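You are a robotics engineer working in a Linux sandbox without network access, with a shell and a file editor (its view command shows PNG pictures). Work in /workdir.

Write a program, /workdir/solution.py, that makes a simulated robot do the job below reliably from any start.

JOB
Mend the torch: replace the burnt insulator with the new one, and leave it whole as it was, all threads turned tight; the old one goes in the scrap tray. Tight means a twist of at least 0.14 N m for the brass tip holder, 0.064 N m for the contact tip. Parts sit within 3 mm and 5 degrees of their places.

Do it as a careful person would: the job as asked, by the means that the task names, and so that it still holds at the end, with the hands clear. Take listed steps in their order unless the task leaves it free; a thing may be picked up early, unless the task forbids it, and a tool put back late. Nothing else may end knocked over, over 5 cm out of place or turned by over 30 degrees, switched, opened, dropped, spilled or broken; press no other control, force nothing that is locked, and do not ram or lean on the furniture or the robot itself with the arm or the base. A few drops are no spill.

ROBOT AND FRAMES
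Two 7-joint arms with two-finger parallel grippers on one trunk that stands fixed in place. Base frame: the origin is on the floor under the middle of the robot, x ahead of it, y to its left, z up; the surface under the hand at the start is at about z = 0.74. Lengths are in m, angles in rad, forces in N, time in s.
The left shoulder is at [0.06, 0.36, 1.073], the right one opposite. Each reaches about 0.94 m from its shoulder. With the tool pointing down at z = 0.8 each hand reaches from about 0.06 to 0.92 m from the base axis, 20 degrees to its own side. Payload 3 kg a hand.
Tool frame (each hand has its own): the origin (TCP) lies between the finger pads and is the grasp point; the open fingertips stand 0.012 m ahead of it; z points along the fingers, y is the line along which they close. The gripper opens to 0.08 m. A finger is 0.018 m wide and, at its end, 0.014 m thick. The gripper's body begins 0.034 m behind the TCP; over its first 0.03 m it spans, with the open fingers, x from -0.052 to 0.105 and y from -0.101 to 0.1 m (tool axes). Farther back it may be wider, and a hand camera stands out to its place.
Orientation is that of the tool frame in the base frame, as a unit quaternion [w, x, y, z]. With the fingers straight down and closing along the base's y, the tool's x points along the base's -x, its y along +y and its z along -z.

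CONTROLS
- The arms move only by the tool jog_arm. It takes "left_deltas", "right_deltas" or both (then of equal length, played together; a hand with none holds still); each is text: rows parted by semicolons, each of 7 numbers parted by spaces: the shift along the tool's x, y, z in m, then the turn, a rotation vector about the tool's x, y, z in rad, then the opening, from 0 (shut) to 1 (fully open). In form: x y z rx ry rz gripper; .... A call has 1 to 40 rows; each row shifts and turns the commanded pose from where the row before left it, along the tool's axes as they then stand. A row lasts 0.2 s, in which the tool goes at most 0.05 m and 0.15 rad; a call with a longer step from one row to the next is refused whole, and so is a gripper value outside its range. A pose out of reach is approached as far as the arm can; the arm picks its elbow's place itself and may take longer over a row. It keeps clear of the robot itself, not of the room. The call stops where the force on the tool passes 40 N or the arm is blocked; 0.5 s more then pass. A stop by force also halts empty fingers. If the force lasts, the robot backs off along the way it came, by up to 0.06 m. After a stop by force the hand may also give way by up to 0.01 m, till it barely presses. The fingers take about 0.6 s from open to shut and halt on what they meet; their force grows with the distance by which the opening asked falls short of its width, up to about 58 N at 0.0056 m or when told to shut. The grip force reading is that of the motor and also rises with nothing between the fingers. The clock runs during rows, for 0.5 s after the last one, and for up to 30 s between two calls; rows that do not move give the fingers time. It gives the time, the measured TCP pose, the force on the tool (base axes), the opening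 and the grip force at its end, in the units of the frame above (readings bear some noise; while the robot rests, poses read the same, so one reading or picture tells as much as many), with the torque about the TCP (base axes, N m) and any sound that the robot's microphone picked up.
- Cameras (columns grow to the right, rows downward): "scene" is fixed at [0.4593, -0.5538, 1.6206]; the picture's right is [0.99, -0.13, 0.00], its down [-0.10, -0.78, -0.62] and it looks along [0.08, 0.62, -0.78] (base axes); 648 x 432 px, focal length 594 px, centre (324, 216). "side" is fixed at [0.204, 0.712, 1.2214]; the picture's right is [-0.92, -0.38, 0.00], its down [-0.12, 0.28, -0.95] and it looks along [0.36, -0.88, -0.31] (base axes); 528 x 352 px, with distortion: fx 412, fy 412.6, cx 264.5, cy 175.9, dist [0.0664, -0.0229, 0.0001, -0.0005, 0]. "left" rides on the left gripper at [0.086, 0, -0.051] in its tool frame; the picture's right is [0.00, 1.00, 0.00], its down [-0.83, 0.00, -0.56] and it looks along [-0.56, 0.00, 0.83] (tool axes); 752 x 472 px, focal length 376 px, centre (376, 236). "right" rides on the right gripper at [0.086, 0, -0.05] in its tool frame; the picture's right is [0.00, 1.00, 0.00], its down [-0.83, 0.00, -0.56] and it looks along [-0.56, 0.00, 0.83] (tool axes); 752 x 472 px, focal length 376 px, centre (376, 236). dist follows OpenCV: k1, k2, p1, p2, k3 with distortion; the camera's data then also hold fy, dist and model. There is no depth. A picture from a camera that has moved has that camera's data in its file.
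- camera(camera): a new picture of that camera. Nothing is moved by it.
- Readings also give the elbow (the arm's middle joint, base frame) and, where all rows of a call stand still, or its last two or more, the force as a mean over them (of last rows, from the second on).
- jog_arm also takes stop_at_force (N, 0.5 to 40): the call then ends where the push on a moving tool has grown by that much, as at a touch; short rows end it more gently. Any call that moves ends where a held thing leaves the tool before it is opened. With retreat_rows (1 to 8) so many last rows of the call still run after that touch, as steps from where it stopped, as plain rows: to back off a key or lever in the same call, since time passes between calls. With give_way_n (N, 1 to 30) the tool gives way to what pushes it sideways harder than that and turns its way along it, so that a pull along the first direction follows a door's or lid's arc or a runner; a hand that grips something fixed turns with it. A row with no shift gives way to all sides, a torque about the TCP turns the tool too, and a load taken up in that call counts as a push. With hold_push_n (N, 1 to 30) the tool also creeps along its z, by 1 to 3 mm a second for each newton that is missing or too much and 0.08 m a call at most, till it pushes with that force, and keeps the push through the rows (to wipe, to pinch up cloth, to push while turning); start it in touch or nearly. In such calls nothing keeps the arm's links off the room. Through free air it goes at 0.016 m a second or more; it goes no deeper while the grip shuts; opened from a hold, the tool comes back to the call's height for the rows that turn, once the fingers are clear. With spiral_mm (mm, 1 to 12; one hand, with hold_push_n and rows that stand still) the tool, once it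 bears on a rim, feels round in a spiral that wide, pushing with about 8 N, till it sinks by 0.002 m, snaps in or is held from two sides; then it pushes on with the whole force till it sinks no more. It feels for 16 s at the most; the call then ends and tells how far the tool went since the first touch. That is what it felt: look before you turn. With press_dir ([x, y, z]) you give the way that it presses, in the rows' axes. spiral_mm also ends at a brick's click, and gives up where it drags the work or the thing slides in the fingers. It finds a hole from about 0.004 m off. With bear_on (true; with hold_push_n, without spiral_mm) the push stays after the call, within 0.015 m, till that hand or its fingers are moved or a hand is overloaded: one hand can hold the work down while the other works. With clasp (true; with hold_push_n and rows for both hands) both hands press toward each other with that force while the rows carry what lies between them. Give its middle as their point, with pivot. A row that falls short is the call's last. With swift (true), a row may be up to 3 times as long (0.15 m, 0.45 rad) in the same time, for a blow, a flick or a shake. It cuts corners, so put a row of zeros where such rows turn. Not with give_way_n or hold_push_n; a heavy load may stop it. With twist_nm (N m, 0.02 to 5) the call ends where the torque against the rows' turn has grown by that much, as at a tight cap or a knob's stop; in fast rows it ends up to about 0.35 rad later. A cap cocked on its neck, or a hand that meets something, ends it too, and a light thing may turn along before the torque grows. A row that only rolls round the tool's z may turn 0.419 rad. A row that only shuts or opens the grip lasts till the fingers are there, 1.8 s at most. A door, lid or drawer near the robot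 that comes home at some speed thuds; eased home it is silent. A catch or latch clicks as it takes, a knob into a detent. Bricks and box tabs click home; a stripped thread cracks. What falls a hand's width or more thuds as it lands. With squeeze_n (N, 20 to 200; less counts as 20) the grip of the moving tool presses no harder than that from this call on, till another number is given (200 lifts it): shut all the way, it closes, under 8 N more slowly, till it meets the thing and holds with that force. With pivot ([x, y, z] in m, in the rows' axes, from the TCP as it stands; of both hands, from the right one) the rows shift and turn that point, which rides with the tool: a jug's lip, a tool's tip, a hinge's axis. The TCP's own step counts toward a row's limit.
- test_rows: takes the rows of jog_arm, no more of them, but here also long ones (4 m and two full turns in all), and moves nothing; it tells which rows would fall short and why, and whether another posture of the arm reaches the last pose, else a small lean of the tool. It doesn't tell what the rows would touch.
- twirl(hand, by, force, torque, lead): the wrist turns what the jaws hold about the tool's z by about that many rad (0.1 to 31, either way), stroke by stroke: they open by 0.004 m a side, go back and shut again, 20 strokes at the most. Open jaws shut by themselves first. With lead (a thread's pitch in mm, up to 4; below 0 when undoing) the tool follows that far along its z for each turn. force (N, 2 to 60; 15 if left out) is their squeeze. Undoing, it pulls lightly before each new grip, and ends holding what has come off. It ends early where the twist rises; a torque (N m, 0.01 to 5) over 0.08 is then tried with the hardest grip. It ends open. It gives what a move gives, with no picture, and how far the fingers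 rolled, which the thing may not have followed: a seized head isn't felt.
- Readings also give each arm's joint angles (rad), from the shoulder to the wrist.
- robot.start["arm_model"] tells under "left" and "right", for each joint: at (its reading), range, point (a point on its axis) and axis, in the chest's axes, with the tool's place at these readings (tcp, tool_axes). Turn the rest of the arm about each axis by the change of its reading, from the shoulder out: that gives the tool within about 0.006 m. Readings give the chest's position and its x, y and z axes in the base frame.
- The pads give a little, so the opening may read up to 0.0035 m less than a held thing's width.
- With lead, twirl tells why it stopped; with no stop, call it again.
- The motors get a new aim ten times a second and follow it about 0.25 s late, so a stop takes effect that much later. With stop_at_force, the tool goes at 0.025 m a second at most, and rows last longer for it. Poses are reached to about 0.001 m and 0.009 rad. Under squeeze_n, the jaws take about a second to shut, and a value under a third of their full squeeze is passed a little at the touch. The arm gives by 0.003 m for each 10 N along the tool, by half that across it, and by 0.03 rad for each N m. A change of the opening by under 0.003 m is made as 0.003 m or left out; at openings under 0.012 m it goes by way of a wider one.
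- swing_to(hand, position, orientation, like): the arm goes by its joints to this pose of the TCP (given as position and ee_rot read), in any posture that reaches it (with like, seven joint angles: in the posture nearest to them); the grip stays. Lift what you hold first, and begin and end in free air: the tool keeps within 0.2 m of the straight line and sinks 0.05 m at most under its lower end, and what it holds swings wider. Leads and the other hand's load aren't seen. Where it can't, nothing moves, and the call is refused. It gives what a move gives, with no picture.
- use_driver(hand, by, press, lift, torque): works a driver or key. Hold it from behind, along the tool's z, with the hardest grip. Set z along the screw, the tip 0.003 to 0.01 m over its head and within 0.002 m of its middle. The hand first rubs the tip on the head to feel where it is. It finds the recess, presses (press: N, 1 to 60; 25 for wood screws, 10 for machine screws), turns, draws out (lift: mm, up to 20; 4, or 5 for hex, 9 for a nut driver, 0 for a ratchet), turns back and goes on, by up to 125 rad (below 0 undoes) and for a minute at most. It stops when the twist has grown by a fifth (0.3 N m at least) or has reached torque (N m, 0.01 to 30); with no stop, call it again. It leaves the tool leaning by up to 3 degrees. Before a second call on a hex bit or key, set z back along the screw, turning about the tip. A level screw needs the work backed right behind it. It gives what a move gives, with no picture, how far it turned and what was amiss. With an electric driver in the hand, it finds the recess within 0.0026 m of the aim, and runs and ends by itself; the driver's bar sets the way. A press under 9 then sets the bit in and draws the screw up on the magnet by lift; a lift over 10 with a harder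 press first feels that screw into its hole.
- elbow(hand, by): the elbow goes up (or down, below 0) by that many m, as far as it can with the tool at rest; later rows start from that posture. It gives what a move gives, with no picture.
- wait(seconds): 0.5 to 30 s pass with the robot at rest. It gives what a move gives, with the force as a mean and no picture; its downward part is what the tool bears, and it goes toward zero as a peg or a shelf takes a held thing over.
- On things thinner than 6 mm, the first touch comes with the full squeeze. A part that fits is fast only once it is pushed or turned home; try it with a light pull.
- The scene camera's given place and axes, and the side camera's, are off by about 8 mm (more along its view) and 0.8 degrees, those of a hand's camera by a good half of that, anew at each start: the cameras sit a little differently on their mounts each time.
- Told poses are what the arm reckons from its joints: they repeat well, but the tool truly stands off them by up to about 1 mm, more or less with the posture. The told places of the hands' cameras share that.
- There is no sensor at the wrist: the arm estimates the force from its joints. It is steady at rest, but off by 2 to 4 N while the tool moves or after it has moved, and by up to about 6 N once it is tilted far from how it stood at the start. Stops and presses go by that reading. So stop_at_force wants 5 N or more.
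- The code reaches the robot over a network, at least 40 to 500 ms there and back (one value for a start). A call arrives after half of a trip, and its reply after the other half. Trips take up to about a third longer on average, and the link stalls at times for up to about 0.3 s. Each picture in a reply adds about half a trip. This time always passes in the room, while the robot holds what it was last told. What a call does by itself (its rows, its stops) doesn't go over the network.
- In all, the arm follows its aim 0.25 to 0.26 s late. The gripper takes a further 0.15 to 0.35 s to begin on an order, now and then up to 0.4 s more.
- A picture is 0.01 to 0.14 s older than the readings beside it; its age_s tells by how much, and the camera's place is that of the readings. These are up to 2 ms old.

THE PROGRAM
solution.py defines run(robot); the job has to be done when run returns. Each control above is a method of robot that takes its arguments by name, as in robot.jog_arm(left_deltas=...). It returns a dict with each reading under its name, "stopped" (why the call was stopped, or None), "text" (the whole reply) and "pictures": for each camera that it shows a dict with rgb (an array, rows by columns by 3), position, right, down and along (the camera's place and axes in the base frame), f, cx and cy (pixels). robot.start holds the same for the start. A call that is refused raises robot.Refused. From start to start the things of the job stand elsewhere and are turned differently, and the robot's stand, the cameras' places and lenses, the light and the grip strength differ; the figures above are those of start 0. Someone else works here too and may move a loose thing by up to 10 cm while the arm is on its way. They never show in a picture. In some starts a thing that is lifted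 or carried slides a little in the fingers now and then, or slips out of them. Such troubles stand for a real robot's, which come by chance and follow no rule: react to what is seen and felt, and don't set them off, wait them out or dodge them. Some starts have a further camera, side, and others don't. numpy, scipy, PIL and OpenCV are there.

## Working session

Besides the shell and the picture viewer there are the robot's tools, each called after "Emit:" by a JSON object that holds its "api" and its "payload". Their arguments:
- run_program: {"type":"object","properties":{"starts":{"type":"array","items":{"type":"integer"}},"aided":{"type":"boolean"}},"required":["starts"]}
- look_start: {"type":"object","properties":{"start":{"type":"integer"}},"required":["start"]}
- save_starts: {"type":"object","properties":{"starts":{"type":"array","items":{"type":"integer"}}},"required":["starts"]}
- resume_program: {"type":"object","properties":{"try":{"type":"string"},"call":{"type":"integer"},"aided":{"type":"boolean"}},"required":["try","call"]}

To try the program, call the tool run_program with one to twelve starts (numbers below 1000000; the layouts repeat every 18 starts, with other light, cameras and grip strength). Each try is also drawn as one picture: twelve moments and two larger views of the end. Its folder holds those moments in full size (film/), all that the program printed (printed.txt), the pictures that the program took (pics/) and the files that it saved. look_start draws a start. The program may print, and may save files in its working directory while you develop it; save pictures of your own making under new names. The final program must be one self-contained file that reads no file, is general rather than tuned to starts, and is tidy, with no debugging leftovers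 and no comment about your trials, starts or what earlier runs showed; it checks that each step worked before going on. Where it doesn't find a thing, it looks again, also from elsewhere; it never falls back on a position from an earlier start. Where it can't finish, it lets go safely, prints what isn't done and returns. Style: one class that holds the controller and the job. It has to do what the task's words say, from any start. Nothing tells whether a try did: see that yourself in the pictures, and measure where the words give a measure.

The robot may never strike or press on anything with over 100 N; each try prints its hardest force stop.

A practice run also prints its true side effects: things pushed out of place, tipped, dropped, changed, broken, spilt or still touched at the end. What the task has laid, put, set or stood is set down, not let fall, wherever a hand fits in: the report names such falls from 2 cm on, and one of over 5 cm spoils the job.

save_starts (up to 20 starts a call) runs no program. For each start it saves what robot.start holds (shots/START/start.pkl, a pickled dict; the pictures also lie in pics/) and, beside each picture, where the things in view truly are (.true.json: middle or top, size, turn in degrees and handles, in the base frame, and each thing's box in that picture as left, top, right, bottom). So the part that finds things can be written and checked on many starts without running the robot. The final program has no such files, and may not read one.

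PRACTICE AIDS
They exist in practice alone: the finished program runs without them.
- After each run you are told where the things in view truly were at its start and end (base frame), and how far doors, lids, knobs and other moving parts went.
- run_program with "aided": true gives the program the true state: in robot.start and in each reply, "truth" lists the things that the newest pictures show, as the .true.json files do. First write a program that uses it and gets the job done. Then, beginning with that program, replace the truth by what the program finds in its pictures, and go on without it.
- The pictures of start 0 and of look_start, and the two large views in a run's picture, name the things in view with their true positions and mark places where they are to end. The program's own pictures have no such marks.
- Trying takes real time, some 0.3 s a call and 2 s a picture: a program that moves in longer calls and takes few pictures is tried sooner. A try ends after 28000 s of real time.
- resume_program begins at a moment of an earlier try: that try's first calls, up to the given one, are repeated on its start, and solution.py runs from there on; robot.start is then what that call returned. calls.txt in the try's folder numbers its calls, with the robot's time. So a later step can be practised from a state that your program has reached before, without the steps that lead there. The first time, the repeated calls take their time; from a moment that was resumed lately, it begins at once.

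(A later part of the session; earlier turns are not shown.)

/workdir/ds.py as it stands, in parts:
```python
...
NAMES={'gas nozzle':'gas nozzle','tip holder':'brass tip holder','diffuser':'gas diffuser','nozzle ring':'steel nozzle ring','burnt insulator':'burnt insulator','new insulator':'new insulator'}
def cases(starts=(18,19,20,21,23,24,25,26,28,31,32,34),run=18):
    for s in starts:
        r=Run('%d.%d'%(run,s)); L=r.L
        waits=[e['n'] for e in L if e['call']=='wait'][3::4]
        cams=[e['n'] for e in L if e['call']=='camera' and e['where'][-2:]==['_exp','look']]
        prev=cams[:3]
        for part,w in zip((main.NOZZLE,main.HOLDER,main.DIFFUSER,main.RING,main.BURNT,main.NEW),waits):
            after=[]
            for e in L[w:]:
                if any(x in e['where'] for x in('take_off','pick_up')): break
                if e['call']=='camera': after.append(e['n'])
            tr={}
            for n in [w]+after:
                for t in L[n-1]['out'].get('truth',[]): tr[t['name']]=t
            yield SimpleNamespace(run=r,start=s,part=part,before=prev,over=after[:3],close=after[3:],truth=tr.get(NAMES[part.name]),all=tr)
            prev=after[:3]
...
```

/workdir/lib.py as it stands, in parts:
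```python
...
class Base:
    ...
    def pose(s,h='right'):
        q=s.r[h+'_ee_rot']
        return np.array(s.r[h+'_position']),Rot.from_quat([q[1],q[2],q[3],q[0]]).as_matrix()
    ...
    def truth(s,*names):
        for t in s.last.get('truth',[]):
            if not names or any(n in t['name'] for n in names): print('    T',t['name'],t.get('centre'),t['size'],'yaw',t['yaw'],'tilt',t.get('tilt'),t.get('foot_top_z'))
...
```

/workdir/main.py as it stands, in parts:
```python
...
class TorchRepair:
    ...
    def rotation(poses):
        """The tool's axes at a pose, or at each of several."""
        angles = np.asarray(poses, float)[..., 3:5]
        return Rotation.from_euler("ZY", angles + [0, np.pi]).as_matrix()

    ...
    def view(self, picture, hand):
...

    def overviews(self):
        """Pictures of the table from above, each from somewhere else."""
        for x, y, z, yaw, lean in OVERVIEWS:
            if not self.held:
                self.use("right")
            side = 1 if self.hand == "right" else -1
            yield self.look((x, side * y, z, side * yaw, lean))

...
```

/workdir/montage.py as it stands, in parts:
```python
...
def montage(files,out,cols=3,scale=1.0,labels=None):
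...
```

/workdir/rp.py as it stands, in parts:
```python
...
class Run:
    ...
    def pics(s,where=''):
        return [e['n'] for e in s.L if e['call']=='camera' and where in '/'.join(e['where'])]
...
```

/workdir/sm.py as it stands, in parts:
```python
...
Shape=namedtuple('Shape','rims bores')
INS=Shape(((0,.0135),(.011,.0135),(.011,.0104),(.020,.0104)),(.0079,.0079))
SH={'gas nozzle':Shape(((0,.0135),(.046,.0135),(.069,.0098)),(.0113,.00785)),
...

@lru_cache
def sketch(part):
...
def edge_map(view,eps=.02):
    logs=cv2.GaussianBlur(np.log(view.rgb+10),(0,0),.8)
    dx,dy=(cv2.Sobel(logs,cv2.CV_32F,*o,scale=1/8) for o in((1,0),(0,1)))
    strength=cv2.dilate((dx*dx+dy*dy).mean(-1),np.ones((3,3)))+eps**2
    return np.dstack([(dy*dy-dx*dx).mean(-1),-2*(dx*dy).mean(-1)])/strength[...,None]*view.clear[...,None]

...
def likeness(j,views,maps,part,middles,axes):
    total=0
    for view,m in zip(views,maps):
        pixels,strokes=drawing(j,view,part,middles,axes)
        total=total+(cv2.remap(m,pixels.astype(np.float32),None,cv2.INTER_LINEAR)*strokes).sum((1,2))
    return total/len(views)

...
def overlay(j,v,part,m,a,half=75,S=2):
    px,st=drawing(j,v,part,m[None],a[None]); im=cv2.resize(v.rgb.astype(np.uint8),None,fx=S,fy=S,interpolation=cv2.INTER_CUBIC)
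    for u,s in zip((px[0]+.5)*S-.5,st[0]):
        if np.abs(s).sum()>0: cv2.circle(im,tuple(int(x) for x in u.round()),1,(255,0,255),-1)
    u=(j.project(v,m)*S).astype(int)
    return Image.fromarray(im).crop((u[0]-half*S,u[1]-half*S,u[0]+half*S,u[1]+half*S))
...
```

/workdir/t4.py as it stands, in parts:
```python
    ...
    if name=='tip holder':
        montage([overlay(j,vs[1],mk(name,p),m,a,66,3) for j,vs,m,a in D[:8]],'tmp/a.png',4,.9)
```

```bash
cd /workdir && python3 - <<'E'
import re
s=open('sm.py').read()
a=s.index('INS=Shape'); b=s.index("@lru_cache")
s=s[:a]+'''INS=Shape(((0,.0135),(.011,.0135),(.011,.0103),(.020,.0103)),(.0079,.0078))
SH={'gas nozzle':Shape(((0,.0134),(.046,.0134),(.069,.0103)),(.0125,.0077)),
    'tip holder':Shape(((0,.0095),(.0125,.0095),(.0125,.0084),(.025,.0084),(.025,.0062),(.043,.0062),(.051,.0033)),(.0065,0)),
    'diffuser':Shape(((0,.0104),(.018,.0104)),(.0078,.0078)),
    'nozzle ring':Shape(((0,.0138),(.011,.0138)),(.0108,.0108)),
    'burnt insulator':INS,'new insulator':INS}

'''+s[b:]
open('sm.py','w').write(s)
E
cat > t5.py <<'E'
from sm import *
ims=[];out={}
for run in ('17.5','17.6','17.8','17.13','17.14','17.15','17.16'):
    r=Run(run); j=r.job
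    for n in r.pics():
        e=r.L[n-1]
        if not e['held'] or 'overviews' in e['where']: continue
        v=r.view(n); v.clear[:]=1; v.edges=edge_map(v); part=SH[e['held'][0]]; half=part.rims[-1][0]/2
        R=j.rotation(v.pose); m0=v.pose[:3]+R@(e['held'][1]+half*e['held'][2]); a=R@e['held'][2]
        g=np.mgrid[-.003:.0031:.0002,-.001:.0011:.0002,-.004:.0081:.0002].reshape(3,-1).T
        s=np.concatenate([likeness(j,[v],[v.edges],part,m0+c@R.T,np.tile(a,(len(c),1))) for c in np.array_split(g,4)])
        z=np.arange(-.006,.03,.0002); s1=likeness(j,[v],[v.edges],part,m0+z[:,None]*R[:,2],np.tile(a,(len(z),1)))
        t=v.truth[NAMES[e['held'][0]]]; d=(np.array(t['centre'])+(.013*a if 'holder' in e['held'][0] else 0)-m0)@R*1000
        out.setdefault(e['held'][0],[]).append('%s %-9s true %s 3dof %s %.2f  1dof %.1f %.2f (far %.2f)'%(run,e['where'][-2],d.round(1),g[s.argmax()]*1000,s.max(),z[s1.argmax()]*1000,s1.max(),s1[np.abs(z-z[s1.argmax()])>.002].max()))
        if run=='17.14' and e['where'][-2] in('put_on','take_off'): ims.append(overlay(j,v,part,m0+R@g[s.argmax()],a,110,1))
for k,l in out.items(): print(k); print('\n'.join(l[::3]))
montage(ims,'tmp/a.png',5,1.2)
E
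python3 t5.py
```

```text
gas nozzle
17.5 take_off  true [ 0.   0.1 -0.6] 3dof [-3.   1.   2.8] 0.28  1dof 27.8 0.16 (far 0.15)
17.5 put_on    true [ 0.9 -0.3 -0.1] 3dof [-2.4  0.8  3.2] 0.27  1dof 0.8 0.20 (far 0.15)
17.6 fetch     true [ 1.  -0.5 -0.5] 3dof [-2.  0.  2.] 0.27  1dof 0.4 0.23 (far 0.20)
17.8 set_down  true [-0.2  0.1  0.4] 3dof [-1.  1.  2.] 0.30  1dof 0.6 0.22 (far 0.20)
17.13 take_off  true [-0.2  0.6  0. ] 3dof [-2.4  0.2  3. ] 0.25  1dof 0.6 0.21 (far 0.16)
17.13 put_on    true [ 0.4  0.4 -0.6] 3dof [-2.2  0.2  2.6] 0.27  1dof 1.2 0.22 (far 0.19)
17.14 fetch     true [-0.1  0.1  0. ] 3dof [-2.4 -0.4  3. ] 0.28  1dof 1.0 0.24 (far 0.19)
17.16 take_off  true [ 0.9 -0.2 -1.7] 3dof [-3.   0.8  1.2] 0.26  1dof -1.0 0.21 (far 0.16)
17.16 put_on    true [ 1.3 -0.3  0.6] 3dof [-3.   0.6  2.6] 0.27  1dof 0.2 0.20 (far 0.18)
tip holder
17.5 take_off  true [-0.2  0.4  1.6] 3dof [-2.6  0.2  2.4] 0.29  1dof 2.0 0.23 (far 0.20)
17.5 put_on    true [ 0.6  0.4 -0.1] 3dof [-3.   0.2  2. ] 0.26  1dof 25.2 0.24 (far 0.23)
17.6 fetch     true [-1.3 -0.1 -0.6] 3dof [-3.   0.   0.8] 0.26  1dof -2.0 0.21 (far 0.16)
17.8 set_down  true [ 0.  -0.7  1.9] 3dof [-1.8 -0.6  3.4] 0.28  1dof 1.0 0.23 (far 0.18)
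17.13 take_off  true [ 0.3 -0.3 -0.6] 3dof [-2.6 -0.4  1.8] 0.31  1dof -1.0 0.29 (far 0.18)
17.13 put_on    true [ 0.9  0.5 -0.1] 3dof [-1.6 -0.2  1.6] 0.29  1dof -0.4 0.27 (far 0.24)
17.14 fetch     true [ 0.9  1.1 -0.2] 3dof [-2.8 -0.2  2.4] 0.25  1dof -0.0 0.21 (far 0.18)
17.15 set_down  true [0.6 0.8 0.6] 3dof [-0.8  0.4  2. ] 0.28  1dof 1.2 0.23 (far 0.17)
17.16 set_down  true [ 1.4 -0.3 -0.9] 3dof [-2.6  0.2  1.4] 0.28  1dof -1.0 0.23 (far 0.20)
diffuser
17.5 take_off  true [ 0.1 -0.8  0.2] 3dof [-2.8  0.2  2.4] 0.43  1dof 0.6 0.35 (far 0.14)
17.5 put_on    true [ 0.  -0.7 -0.5] 3dof [-2.   0.4  1.4] 0.45  1dof -0.0 0.35 (far 0.16)
17.6 fetch     true [ 0.2  0.1 -0.1] 3dof [-1.8  0.8  2. ] 0.48  1dof 0.4 0.34 (far 0.16)
17.8 set_down  true [ 0.1 -0.1 -0.5] 3dof [-1.4  0.2  0. ] 0.49  1dof -1.2 0.39 (far 0.16)
17.13 take_off  true [-0.8 -0.1 -0.3] 3dof [-3.  -0.6  1.8] 0.43  1dof -0.4 0.32 (far 0.16)
17.13 put_on    true [ 0.1  0.3 -1. ] 3dof [-3.  -0.4  1.8] 0.45  1dof -0.2 0.42 (far 0.18)
17.14 fetch     true [ 1.1  0.8 -1.2] 3dof [-2.   0.6  0.4] 0.54  1dof -1.0 0.37 (far 0.14)
17.15 set_down  true [ 1.  -0.1  0.4] 3dof [-1.2  0.   1.2] 0.50  1dof 0.4 0.44 (far 0.20)
17.16 take_off  true [ 0.6 -0.3 -0.1] 3dof [-2.8  0.   1.4] 0.46  1dof -0.2 0.37 (far 0.16)
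17.16 put_on    true [ 1.4 -0.3  0.9] 3dof [-1.6  0.2  1.6] 0.42  1dof 0.6 0.35 (far 0.16)
nozzle ring
17.5 take_off  true [-0.2 -0.3 -0.7] 3dof [-1.8  0.2  0.6] 0.48  1dof -0.6 0.40 (far 0.14)
17.5 put_on    true [ 0.3 -0.9 -0.4] 3dof [-1.4  0.   0.8] 0.45  1dof -0.0 0.36 (far 0.16)
17.6 fetch     true [ 0.   0.1 -0. ] 3dof [-0.8  0.2  0.6] 0.48  1dof -0.0 0.43 (far 0.15)
17.8 set_down  true [ 0.5 -0.1  0.3] 3dof [-1.4  0.   1.4] 0.48  1dof 0.4 0.47 (far 0.17)
17.13 take_off  true [ 0.5  0.2 -0.3] 3dof [-1.2  0.   0. ] 0.54  1dof -0.6 0.51 (far 0.19)
17.13 put_on    true [ 0.5 -0.   0.3] 3dof [-0.6 -0.6  0.6] 0.56  1dof 0.2 0.47 (far 0.17)
17.14 fetch     true [ 0.4 -0.2 -0.4] 3dof [-2.4  0.2  1.6] 0.47  1dof -0.0 0.44 (far 0.15)
17.15 set_down  true [ 0.7 -0.6  0.8] 3dof [0.4 0.  1. ] 0.46  1dof 1.2 0.45 (far 0.17)
17.16 take_off  true [ 0.6 -0.1  0.1] 3dof [-1.6  0.2  0.6] 0.48  1dof -0.2 0.39 (far 0.16)
17.16 put_on    true [ 2.6 -0.2 -0.2] 3dof [-0.4  0.2  0.6] 0.51  1dof 0.4 0.45 (far 0.15)
burnt insulator
17.5 take_off  true [-0.5 -0.  -0.3] 3dof [-1.   0.2  0.6] 0.42  1dof -0.0 0.30 (far 0.14)
17.6 scrap     true [-0.6 -0.9 -0.6] 3dof [-2.   0.6 -0.4] 0.39  1dof -1.2 0.26 (far 0.16)
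17.13 take_off  true [0.  0.  0.5] 3dof [-3.  -0.2  2.2] 0.42  1dof 0.8 0.31 (far 0.15)
17.14 scrap     true [ 0.5  0.4 -0.2] 3dof [-0.2  0.6  0.6] 0.41  1dof 0.4 0.26 (far 0.13)
17.16 take_off  true [1.4 0.2 0.5] 3dof [-0.2  0.   0.2] 0.43  1dof -0.0 0.42 (far 0.18)
new insulator
17.5 run       true [-0.3 -1.  -0.1] 3dof [-3.   0.4  1.8] 0.43  1dof 0.2 0.34 (far 0.16)
17.6 put_on    true [ 0.6 -0.1  0.4] 3dof [-1.6  0.2  0.8] 0.47  1dof -0.2 0.39 (far 0.17)
17.13 run       true [0.1 0.  0.2] 3dof [-1.8 -0.2  0.6] 0.49  1dof -0.8 0.40 (far 0.20)
17.14 put_on    true [ 0.1 -0.4  2.7] 3dof [-2.4  0.2  4. ] 0.46  1dof 2.2 0.35 (far 0.16)
17.16 run       true [ 0.3  0.1 -0.5] 3dof [-1.4  0.2  0. ] 0.48  1dof -1.0 0.35 (far 0.18)
```

View /workdir/tmp/a.png

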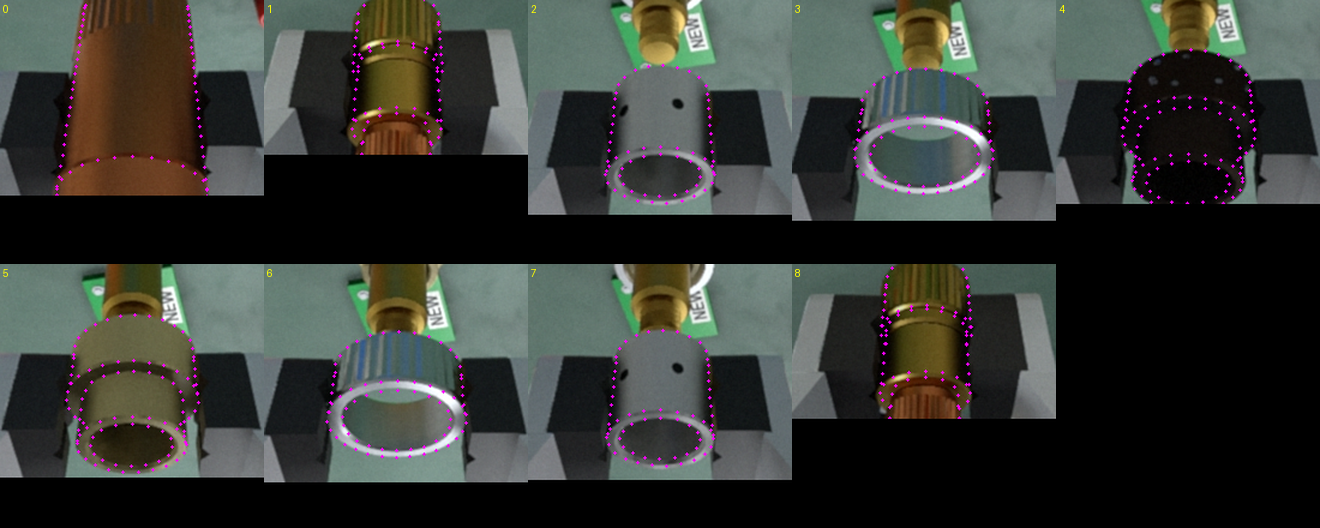

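```bash
cd /workdir; ls; wc -l main.py sm.py dev.py; sed -n 1,330p main.py
```

```text
dev.py
ds.py
ed.py
exp_drop.py
last.sh
lg.py
lib.py
main.py
mk.sh
montage.py
o2.py
o3.py
o4.py
o5.py
off.py
old
pics
rp.py
runs
shots
slides.py
sm.py
solution.py
start0
t1.py
t2.py
t3.py
t4.py
t5.py
tmp
  983 main.py
  128 sm.py
   27 dev.py
 1138 total
"""Mends a welding torch: strips its head onto the rack, scraps the burnt insulator, rebuilds the head on the new one.

A pose is (x, y, z, yaw, lean): the fingers point down, lean about their closing line and turn about the vertical.
"""
from collections import namedtuple
from types import SimpleNamespace

import cv2
import numpy as np
from scipy.ndimage import gaussian_filter1d, map_coordinates
from scipy.optimize import least_squares
from scipy.spatial.transform import Rotation

# rims: (height over its foot, radius); home: height of its foot on the torch; grip: height of the TCP over its foot;
# width: what the fingers meet there; peg: its place along the rack.
Part = namedtuple("Part", "name rims home grip width peg")
INSULATOR_RIMS = ((0, .0135), (.011, .0135), (.020, .0104))
NOZZLE = Part("gas nozzle", ((0, .0135), (.046, .0135), (.069, .0098)), .867, .037, .027, -.110)
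HOLDER = Part("tip holder", ((0, .0095), (.025, .0095), (.040, .006), (.051, .0035)), .883, .0225, .019, 0.)
DIFFUSER = Part("diffuser", ((0, .0105), (.018, .0105)), .865, .016, .021, .055)
RING = Part("nozzle ring", ((0, .014), (.011, .014)), .856, .0138, .028, .110)
BURNT = Part("burnt insulator", INSULATOR_RIMS, .845, .015, .027, None)
NEW = Part("new insulator", INSULATOR_RIMS, .845, .015, .027, None)

TABLE, TRAY_FLOOR, PLATE_TOP, RACK_TOP, TRAY_RIM, STUB_TOP, TORCH_TOP = .740, .744, .748, .752, .770, .8915, .936
RACK_HALF, PLATE_HALF, PLATE_AHEAD, TRAY_HALF = (.135, .022), (.0816, .05), .0516, (.06, .045)
PEG_HEIGHT, RACK_HOLE, MOUTH_RADIUS = .007, -.055, .00785
PITCH, THREAD_LENGTH = .0015, .0045
TIP_GRIP, TIP_WIDTH = .922, .012
HOLDER_TWIST, TIP_TWIST = .16, .085
CIRCLE = np.array([[np.cos(angle), np.sin(angle), 0] for angle in np.arange(32) * np.pi / 16])

SHOULDER = {"left": np.array([.06, .36, 1.073]), "right": np.array([.06, -.36, 1.073])}
YAW_RANGE = {"left": (-3.3, 1.75), "right": (-1.75, 3.3)}
REST = {"left": (.42, .40, 1.15, 0, 0), "right": (.42, -.40, 1.15, 0, 0)}
OVERVIEWS = ((.42, 0, 1.2, 0, 0), (.68, .04, 1.1, -.6, .3), (.68, -.2, 1.1, 1.6, .2), (.55, .1, 1.15, 1.2, .1),
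             (.55, -.3, 1.15, -1.2, .1), (.6, -.1, 1.15, 3.1, .2))
FULL_SQUEEZE, LIGHT_SQUEEZE = 200, 22

# Colours, as bounds on the logarithms of red/green, blue/green and green, less those of the table.
COLOURS = {
    "table": ((-.09, .09), (-.07, .07), (-.9, .6)),
    "blue": ((-3, .1), (.35, 3), (-3, 3)),
    "red": ((.5, 5), (-.15, .3), (-3, 3)),
    "green": ((-3, -.4), (-3, -.2), (-3, 3)),
    "copper": ((.5, 2), (-1.2, -.25), (-3, .3)),
    "orange": ((.65, 1.3), (-4, -.8), (-.3, 3)),
    "paper": ((.14, .32), (-.02, .11), (.1, 3)),
    "beige": ((.14, .45), (-1.2, -.10), (-1.3, 3)),
}


class TorchRepair:
    def __init__(self, robot):
        self.robot = robot
        self.reading = robot.start
        self.hand = "right"
        self.aim = {hand: self.measured(hand) for hand in SHOULDER}
        self.aim_is_exact = {hand: False for hand in SHOULDER}
        self.gap = {hand: .08 for hand in SHOULDER}
        self.mount = {hand: np.zeros(6) for hand in SHOULDER}
        self.calibrated = set()
        self.torch = self.rack = None
        self.scenery = {}
        self.places = {}
        self.held = None
        self.to_do = []

    # ------------------------------------------------------------------ moving

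    @staticmethod
    def rotation(poses):
        """The tool's axes at a pose, or at each of several."""
        angles = np.asarray(poses, float)[..., 3:5]
        return Rotation.from_euler("ZY", angles + [0, np.pi]).as_matrix()

    @staticmethod
    def bearing(hand, places):
        """The direction from the shoulder to a place."""
        offset = np.asarray(places, float)[..., :2] - SHOULDER[hand][:2]
        return np.arctan2(offset[..., 1], offset[..., 0])

    def measured(self, hand=None):
        hand = hand or self.hand
        position = self.reading[hand + "_position"]
        axes = Rotation.from_quat(np.roll(self.reading[hand + "_ee_rot"], -1)).as_matrix()
        roll = self.reading[hand + "_joint angles"][6]
        rough = self.bearing(hand, position) + (roll if hand == "left" else -roll)
        yaw = rough + (np.arctan2(-axes[0, 1], axes[1, 1]) - rough + np.pi) % (2 * np.pi) - np.pi
        return np.array([*position, yaw, np.arctan2(axes[2, 0], -axes[2, 2])])

    def reachable(self, hand, poses):
        poses = np.atleast_2d(poses)
        along = self.rotation(poses)[:, :, 2]
        flange = poses[:, :3] - .207 * along - SHOULDER[hand]
        lengthwise = (flange * along).sum(1)
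        crosswise = np.linalg.norm(flange - lengthwise[:, None] * along, axis=1)
        stretch = np.hypot(lengthwise, crosswise - .088)
        roll = poses[:, 3] - self.bearing(hand, poses)
        low, high = YAW_RANGE[hand]
        spare = .3 * np.abs(poses[:, 4])
        return (stretch < .695) & (stretch > .27) & (roll >= low + spare) & (roll <= high - spare)

    def go(self, pose=None, z=None, yaw=None, step=.04, turn=.14, **options):
        """Moves the working hand in a straight line. Tells whether it got there without a stop."""
        start = self.aim[self.hand]
        goal = np.array(start if pose is None else pose, float)
        goal[2] = goal[2] if z is None else z
        goal[3] = goal[3] if yaw is None else yaw
        change = goal - start
        count = max(1, int(np.ceil(max(np.linalg.norm(change[:3]) / step, np.linalg.norm(change[3:]) / turn))))
        path = np.linspace(start, goal, count + 1)
        axes = self.rotation(path)
        shifts = np.einsum("nij,ni->nj", axes[:-1], np.diff(path[:, :3], axis=0))
        turns = Rotation.from_matrix(axes[:-1].transpose(0, 2, 1) @ axes[1:]).as_rotvec()
        for first in range(0, count, 40):
            self.jog(np.hstack([shifts, turns])[first:first + 40], **options)
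            if self.reading["stopped"]:
                gone = (self.measured() - start) @ change / max(change @ change, 1e-12)
                self.aim[self.hand] = start + np.clip(gone, 0, 1) * change
                self.aim_is_exact[self.hand] = False
                return False
        self.aim[self.hand] = goal
        return True

    def jog(self, steps, **options):
        rows = [[*step, self.gap[self.hand] / .08] for step in steps]
        text = ";".join(" ".join(f"{value:.7f}" for value in row) for row in rows)
        self.reading = self.robot.jog_arm(**{self.hand + "_deltas": text}, **options)
        if self.held and self.gap[self.hand] == 0 and self.reading[self.hand + "_finger_gap"] < .004:
            raise RuntimeError(f"the {self.held.part.name} was lost")

    def reset_aim(self):
        """After a stop the robot's own aim is not known exactly: gives it the present one again, in free air."""
        if not self.aim_is_exact[self.hand]:
            pose = self.aim[self.hand]
            orientation = np.roll(Rotation.from_matrix(self.rotation(pose)).as_quat(), 1)
            self.reading = self.robot.swing_to(hand=self.hand, position=pose[:3].tolist(),
                                               orientation=orientation.tolist(),
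                                               like=list(self.reading[self.hand + "_joint angles"]))
            self.aim_is_exact[self.hand] = True

    def travel(self, pose):
        """Goes to a pose, rising on the way as far as what stands on the table makes it."""
        pose = np.array(pose, float)
        start = self.aim[self.hand]
        path = np.linspace(start, pose, 30)
        for height in np.arange(min(start[2], pose[2]), 1.3, .015):
            path[:, 2] = height - .015
            if self.clearance(path, self.gap[self.hand]).min() > .012:
                break
        if height > start[2] + .001:
            self.go(z=height)
        self.reset_aim()
        for z in sorted({max(height, pose[2]), pose[2]}, reverse=True):
            if not self.go(pose, z=z):
                raise RuntimeError(f"the {self.hand} hand met something on its way")
            if np.linalg.norm(self.measured()[:3] - self.aim[self.hand][:3]) > .003:
                self.aim_is_exact[self.hand] = False
        self.reset_aim()

    def use(self, hand):
        """Makes this hand the working one, with the other out of its way."""
        if hand != self.hand:
            self.travel(REST[self.hand])
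            self.hand = hand

    def set_gap(self, gap):
        if abs(gap - self.gap[self.hand]) > 1e-4:
            self.gap[self.hand] = gap
            self.jog([np.zeros(6)])

    def shut(self, squeeze=FULL_SQUEEZE):
        self.gap[self.hand] = 0.
        self.jog([np.zeros(6)], squeeze_n=squeeze)

    def grips(self, width):
        return -.0045 < self.reading[self.hand + "_finger_gap"] - width < .0015

    def push(self):
        """The force with which the hand bears down."""
        return self.reading[self.hand + "_wrist_force"][2]

    def lower(self, z, step=.0015):
        """Feels its way down to a height. Gives how far above it the hand came to rest."""
        for _ in range(8):
            before = self.measured()[2]
            free = self.go(z=z, step=step, stop_at_force=6)
            now = self.aim[self.hand][2] = self.measured()[2]
            self.aim_is_exact[self.hand] = False
            if now - z < .0008 or (not free and before - now < .0007):
                break
        return now - z

    # ------------------------------------------------------------------ what stands in the way

    @staticmethod
    def point_on(frame, ahead, aside=0.):
        """The place (x, y) that lies so far ahead and to the left in a frame (x, y, heading)."""
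        cos, sin = np.cos(frame[2]), np.sin(frame[2])
        return np.array([frame[0] + cos * ahead - sin * aside, frame[1] + sin * ahead + cos * aside])

    def block(self, frame, ahead, aside, half, top, rounding=0.):
        return (*self.point_on(frame, ahead, aside), frame[2], *half, rounding, top)

    def obstacles(self):
        """Upright blocks: x, y, heading, half length, half width, rounding, top."""
        blocks = [block for group in self.scenery.values() for block in group]
        if self.torch is not None:
            blocks += [self.block(self.torch, PLATE_AHEAD, 0, PLATE_HALF, PLATE_TOP),
                       self.block(self.torch, 0, 0, (0, 0), TORCH_TOP + .004, .015),
                       self.block(self.torch, .025, 0, (.025, .010), .820),
                       self.block(self.torch, .062, 0, (.013, .024), .805),
                       self.block(self.torch, .096, 0, (.018, .012), .797, .003),
                       self.block(self.rack, 0, 0, RACK_HALF, RACK_TOP)]
            blocks += [self.block(self.torch, ahead, aside, (0, 0), .7505, .005)
                       for ahead in (-.018, .121) for aside in (-.038, .038)]
        for part, place in self.places.items():
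            for height, radius in part.rims:
                centre = place.foot + height * place.axis
                top = centre[2] + radius * np.hypot(*place.axis[:2]) + .003
                blocks.append((*centre[:2], 0, 0, 0, radius + .001, top))
        return blocks

    @staticmethod
    def shell(*spans, spacing=.008):
        """Points all over the faces of a box."""
        ticks = [np.linspace(low, high, int(np.ceil(abs(high - low) / spacing)) + 1) for low, high in spans]
        points = np.stack(np.meshgrid(*ticks), -1).reshape(-1, 3)
        return points[np.isclose(points[:, :, None], np.array(spans)).any(axis=(1, 2))]

    def finger_points(self, gap):
        finger = self.shell((-.009, .009), (0, .0145), (-.034, .012), spacing=.0046)
        finger[:, 1] = gap / 2 + finger[:, 1] * np.interp(finger[:, 2], [-.034, -.006], [1.85, 1])
        return [finger, finger * [1, -1, 1]]

    def hand_points(self, gap):
        """The outside of the gripper, its camera and what it holds, in the tool's axes."""
        palm = self.shell((-.021, .021), (-.103, .103), (-.1, -.034), spacing=.011)
        palm[:, 0] *= np.interp(palm[:, 2], [-.065, -.034], [1.5, 1])
        points = [*self.finger_points(self.held.width if self.held else gap), palm,
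                  self.shell((-.053, -.029), (-.019, .019), (-.09, -.045), spacing=.015),
                  self.shell((.072, .114), (-.02, .02), (-.09, -.047), spacing=.014),
                  self.shell((.03, .08), (-.008, .008), (-.1, -.07), spacing=.016),
                  self.shell((-.05, .05), (-.05, .05), (-.24, -.1), spacing=.022)]
        if self.held:
            points.append(self.rim_points(self.held.part, self.held.foot, self.held.axis, 8))
        return np.vstack(points)

    def room(self, points, blocks):
        """How far each point is from the nearest block. A gap over a top counts sixfold, as heights are well known."""
        room = 6 * (points[..., 2] - TABLE)
        flat = points.reshape(-1, 3)
        low, high = flat.min(0), flat.max(0)
        for x, y, heading, half_length, half_width, rounding, top in blocks:
            span = np.hypot(half_length, half_width) + rounding + .1
            if low[2] > top + .02 or (low[:2] - span > (x, y)).any() or (high[:2] + span < (x, y)).any():
                continue
            near = points[..., 2] < top + .02
            dx, dy, dz = (points[near] - (x, y, top)).T
            ahead = np.abs(dx * np.cos(heading) + dy * np.sin(heading)) - half_length
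            aside = np.abs(dy * np.cos(heading) - dx * np.sin(heading)) - half_width
            beside = np.hypot(ahead.clip(0), aside.clip(0)) + np.maximum(ahead, aside).clip(None, 0) - rounding
            room[near] = np.minimum(room[near], np.maximum(beside, 6 * dz))
        return room

    def clearance(self, poses, gap, loaded=True):
        held, self.held = self.held, self.held if loaded else None
        points = self.hand_points(gap)
        self.held = held
        poses = np.atleast_2d(poses)
        return self.room(poses[:, None, :3] + points @ self.rotation(poses).transpose(0, 2, 1), self.obstacles()).min(1)

    def choose(self, hand, poses, gap, cost=0., enough=.009):
        """The index of the pose in reach that best weighs clearance against cost, and its clearance."""
        poses = np.array(poses, float)
        clearance = np.full(len(poses), -1.)
        within = np.flatnonzero(self.reachable(hand, poses))
        for chunk in np.array_split(within, len(within) // 200 + 1):
            if len(chunk):
                clearance[chunk] = self.clearance(poses[chunk], gap, loaded=False)
        roll = poses[:, 3] - self.bearing(hand, poses) - np.mean(YAW_RANGE[hand])
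        merit = np.minimum(clearance, enough) + .03 * clearance.clip(None, .04) - .0003 * np.abs(roll) - cost
        best = int(np.argmax(np.where(clearance > .001, merit, -9)))
        return best, clearance[best]

    # ------------------------------------------------------------------ seeing

    def view(self, picture, hand):
        logs = np.log(cv2.GaussianBlur(picture["rgb"].astype(np.float32), (0, 0), .7) + 4)
        tint = np.dstack([logs[..., 0] - logs[..., 1], logs[..., 2] - logs[..., 1], logs[..., 1]])
        sample = tint[::4, ::4].reshape(-1, 3)
        greenish = sample[(np.abs(sample[:, 0] + .25) < .15) & (np.abs(sample[:, 1] + .13) < .12)]
        table = np.median(greenish, axis=0) if len(greenish) > 200 else np.array([-.2, -.1, 4.7])
        axes = Rotation.from_matrix(np.column_stack([picture[key] for key in ("right", "down", "along")])).as_matrix()
        view = SimpleNamespace(hand=hand, rgb=picture["rgb"].astype(np.float32), tint=tint - table.astype(np.float32),
                               origin=np.array(picture["position"]), axes=axes, focal=picture["f"],
                               centre=np.array([picture["cx"], picture["cy"]]) - .5, pose=self.measured(hand))
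        own = self.finger_points(self.reading[hand + "_finger_gap"])
        if self.held and hand == self.hand:
            own.append(self.rim_points(self.held.part, self.held.foot, self.held.axis, 12))
        clear = np.ones(tint.shape[:2], np.uint8)
        for points in own:
            pixels = self.project(view, view.pose[:3] + points @ self.rotation(view.pose).T)
            cv2.fillConvexPoly(clear, cv2.convexHull(pixels.astype(np.int32)), 0)
        view.clear = cv2.erode(clear, np.ones((51, 51)))
        view.inside = cv2.erode(view.clear, np.ones((7, 7)), borderValue=0)
        return view

    def look(self, pose=None):
        if pose is not None:
            self.travel(pose)
        return self.view(self.robot.camera(camera=self.hand)["pictures"][self.hand], self.hand)

    def camera(self, view, mount=None):
        mount = self.mount[view.hand] if mount is None else mount
        return view.origin + view.axes @ mount[:3], view.axes @ Rotation.from_rotvec(mount[3:]).as_matrix()

    def project(self, view, points, mount=None):
        origin, axes = self.camera(view, mount)
        local = (np.asarray(points) - origin) @ axes
        return local[..., :2] / local[..., 2:].clip(.005) * view.focal + view.centre

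    def on_level(self, view, pixels, z):
        """Where the lines of sight through these pixels meet a height."""
        origin, axes = self.camera(view)
        rays = np.insert((np.asarray(pixels, float) - view.centre) / view.focal, 2, 1, axis=-1) @ axes.T
        return origin + rays * (z - origin[2]) / rays[..., 2:].clip(None, -1e-3)

    @staticmethod
```

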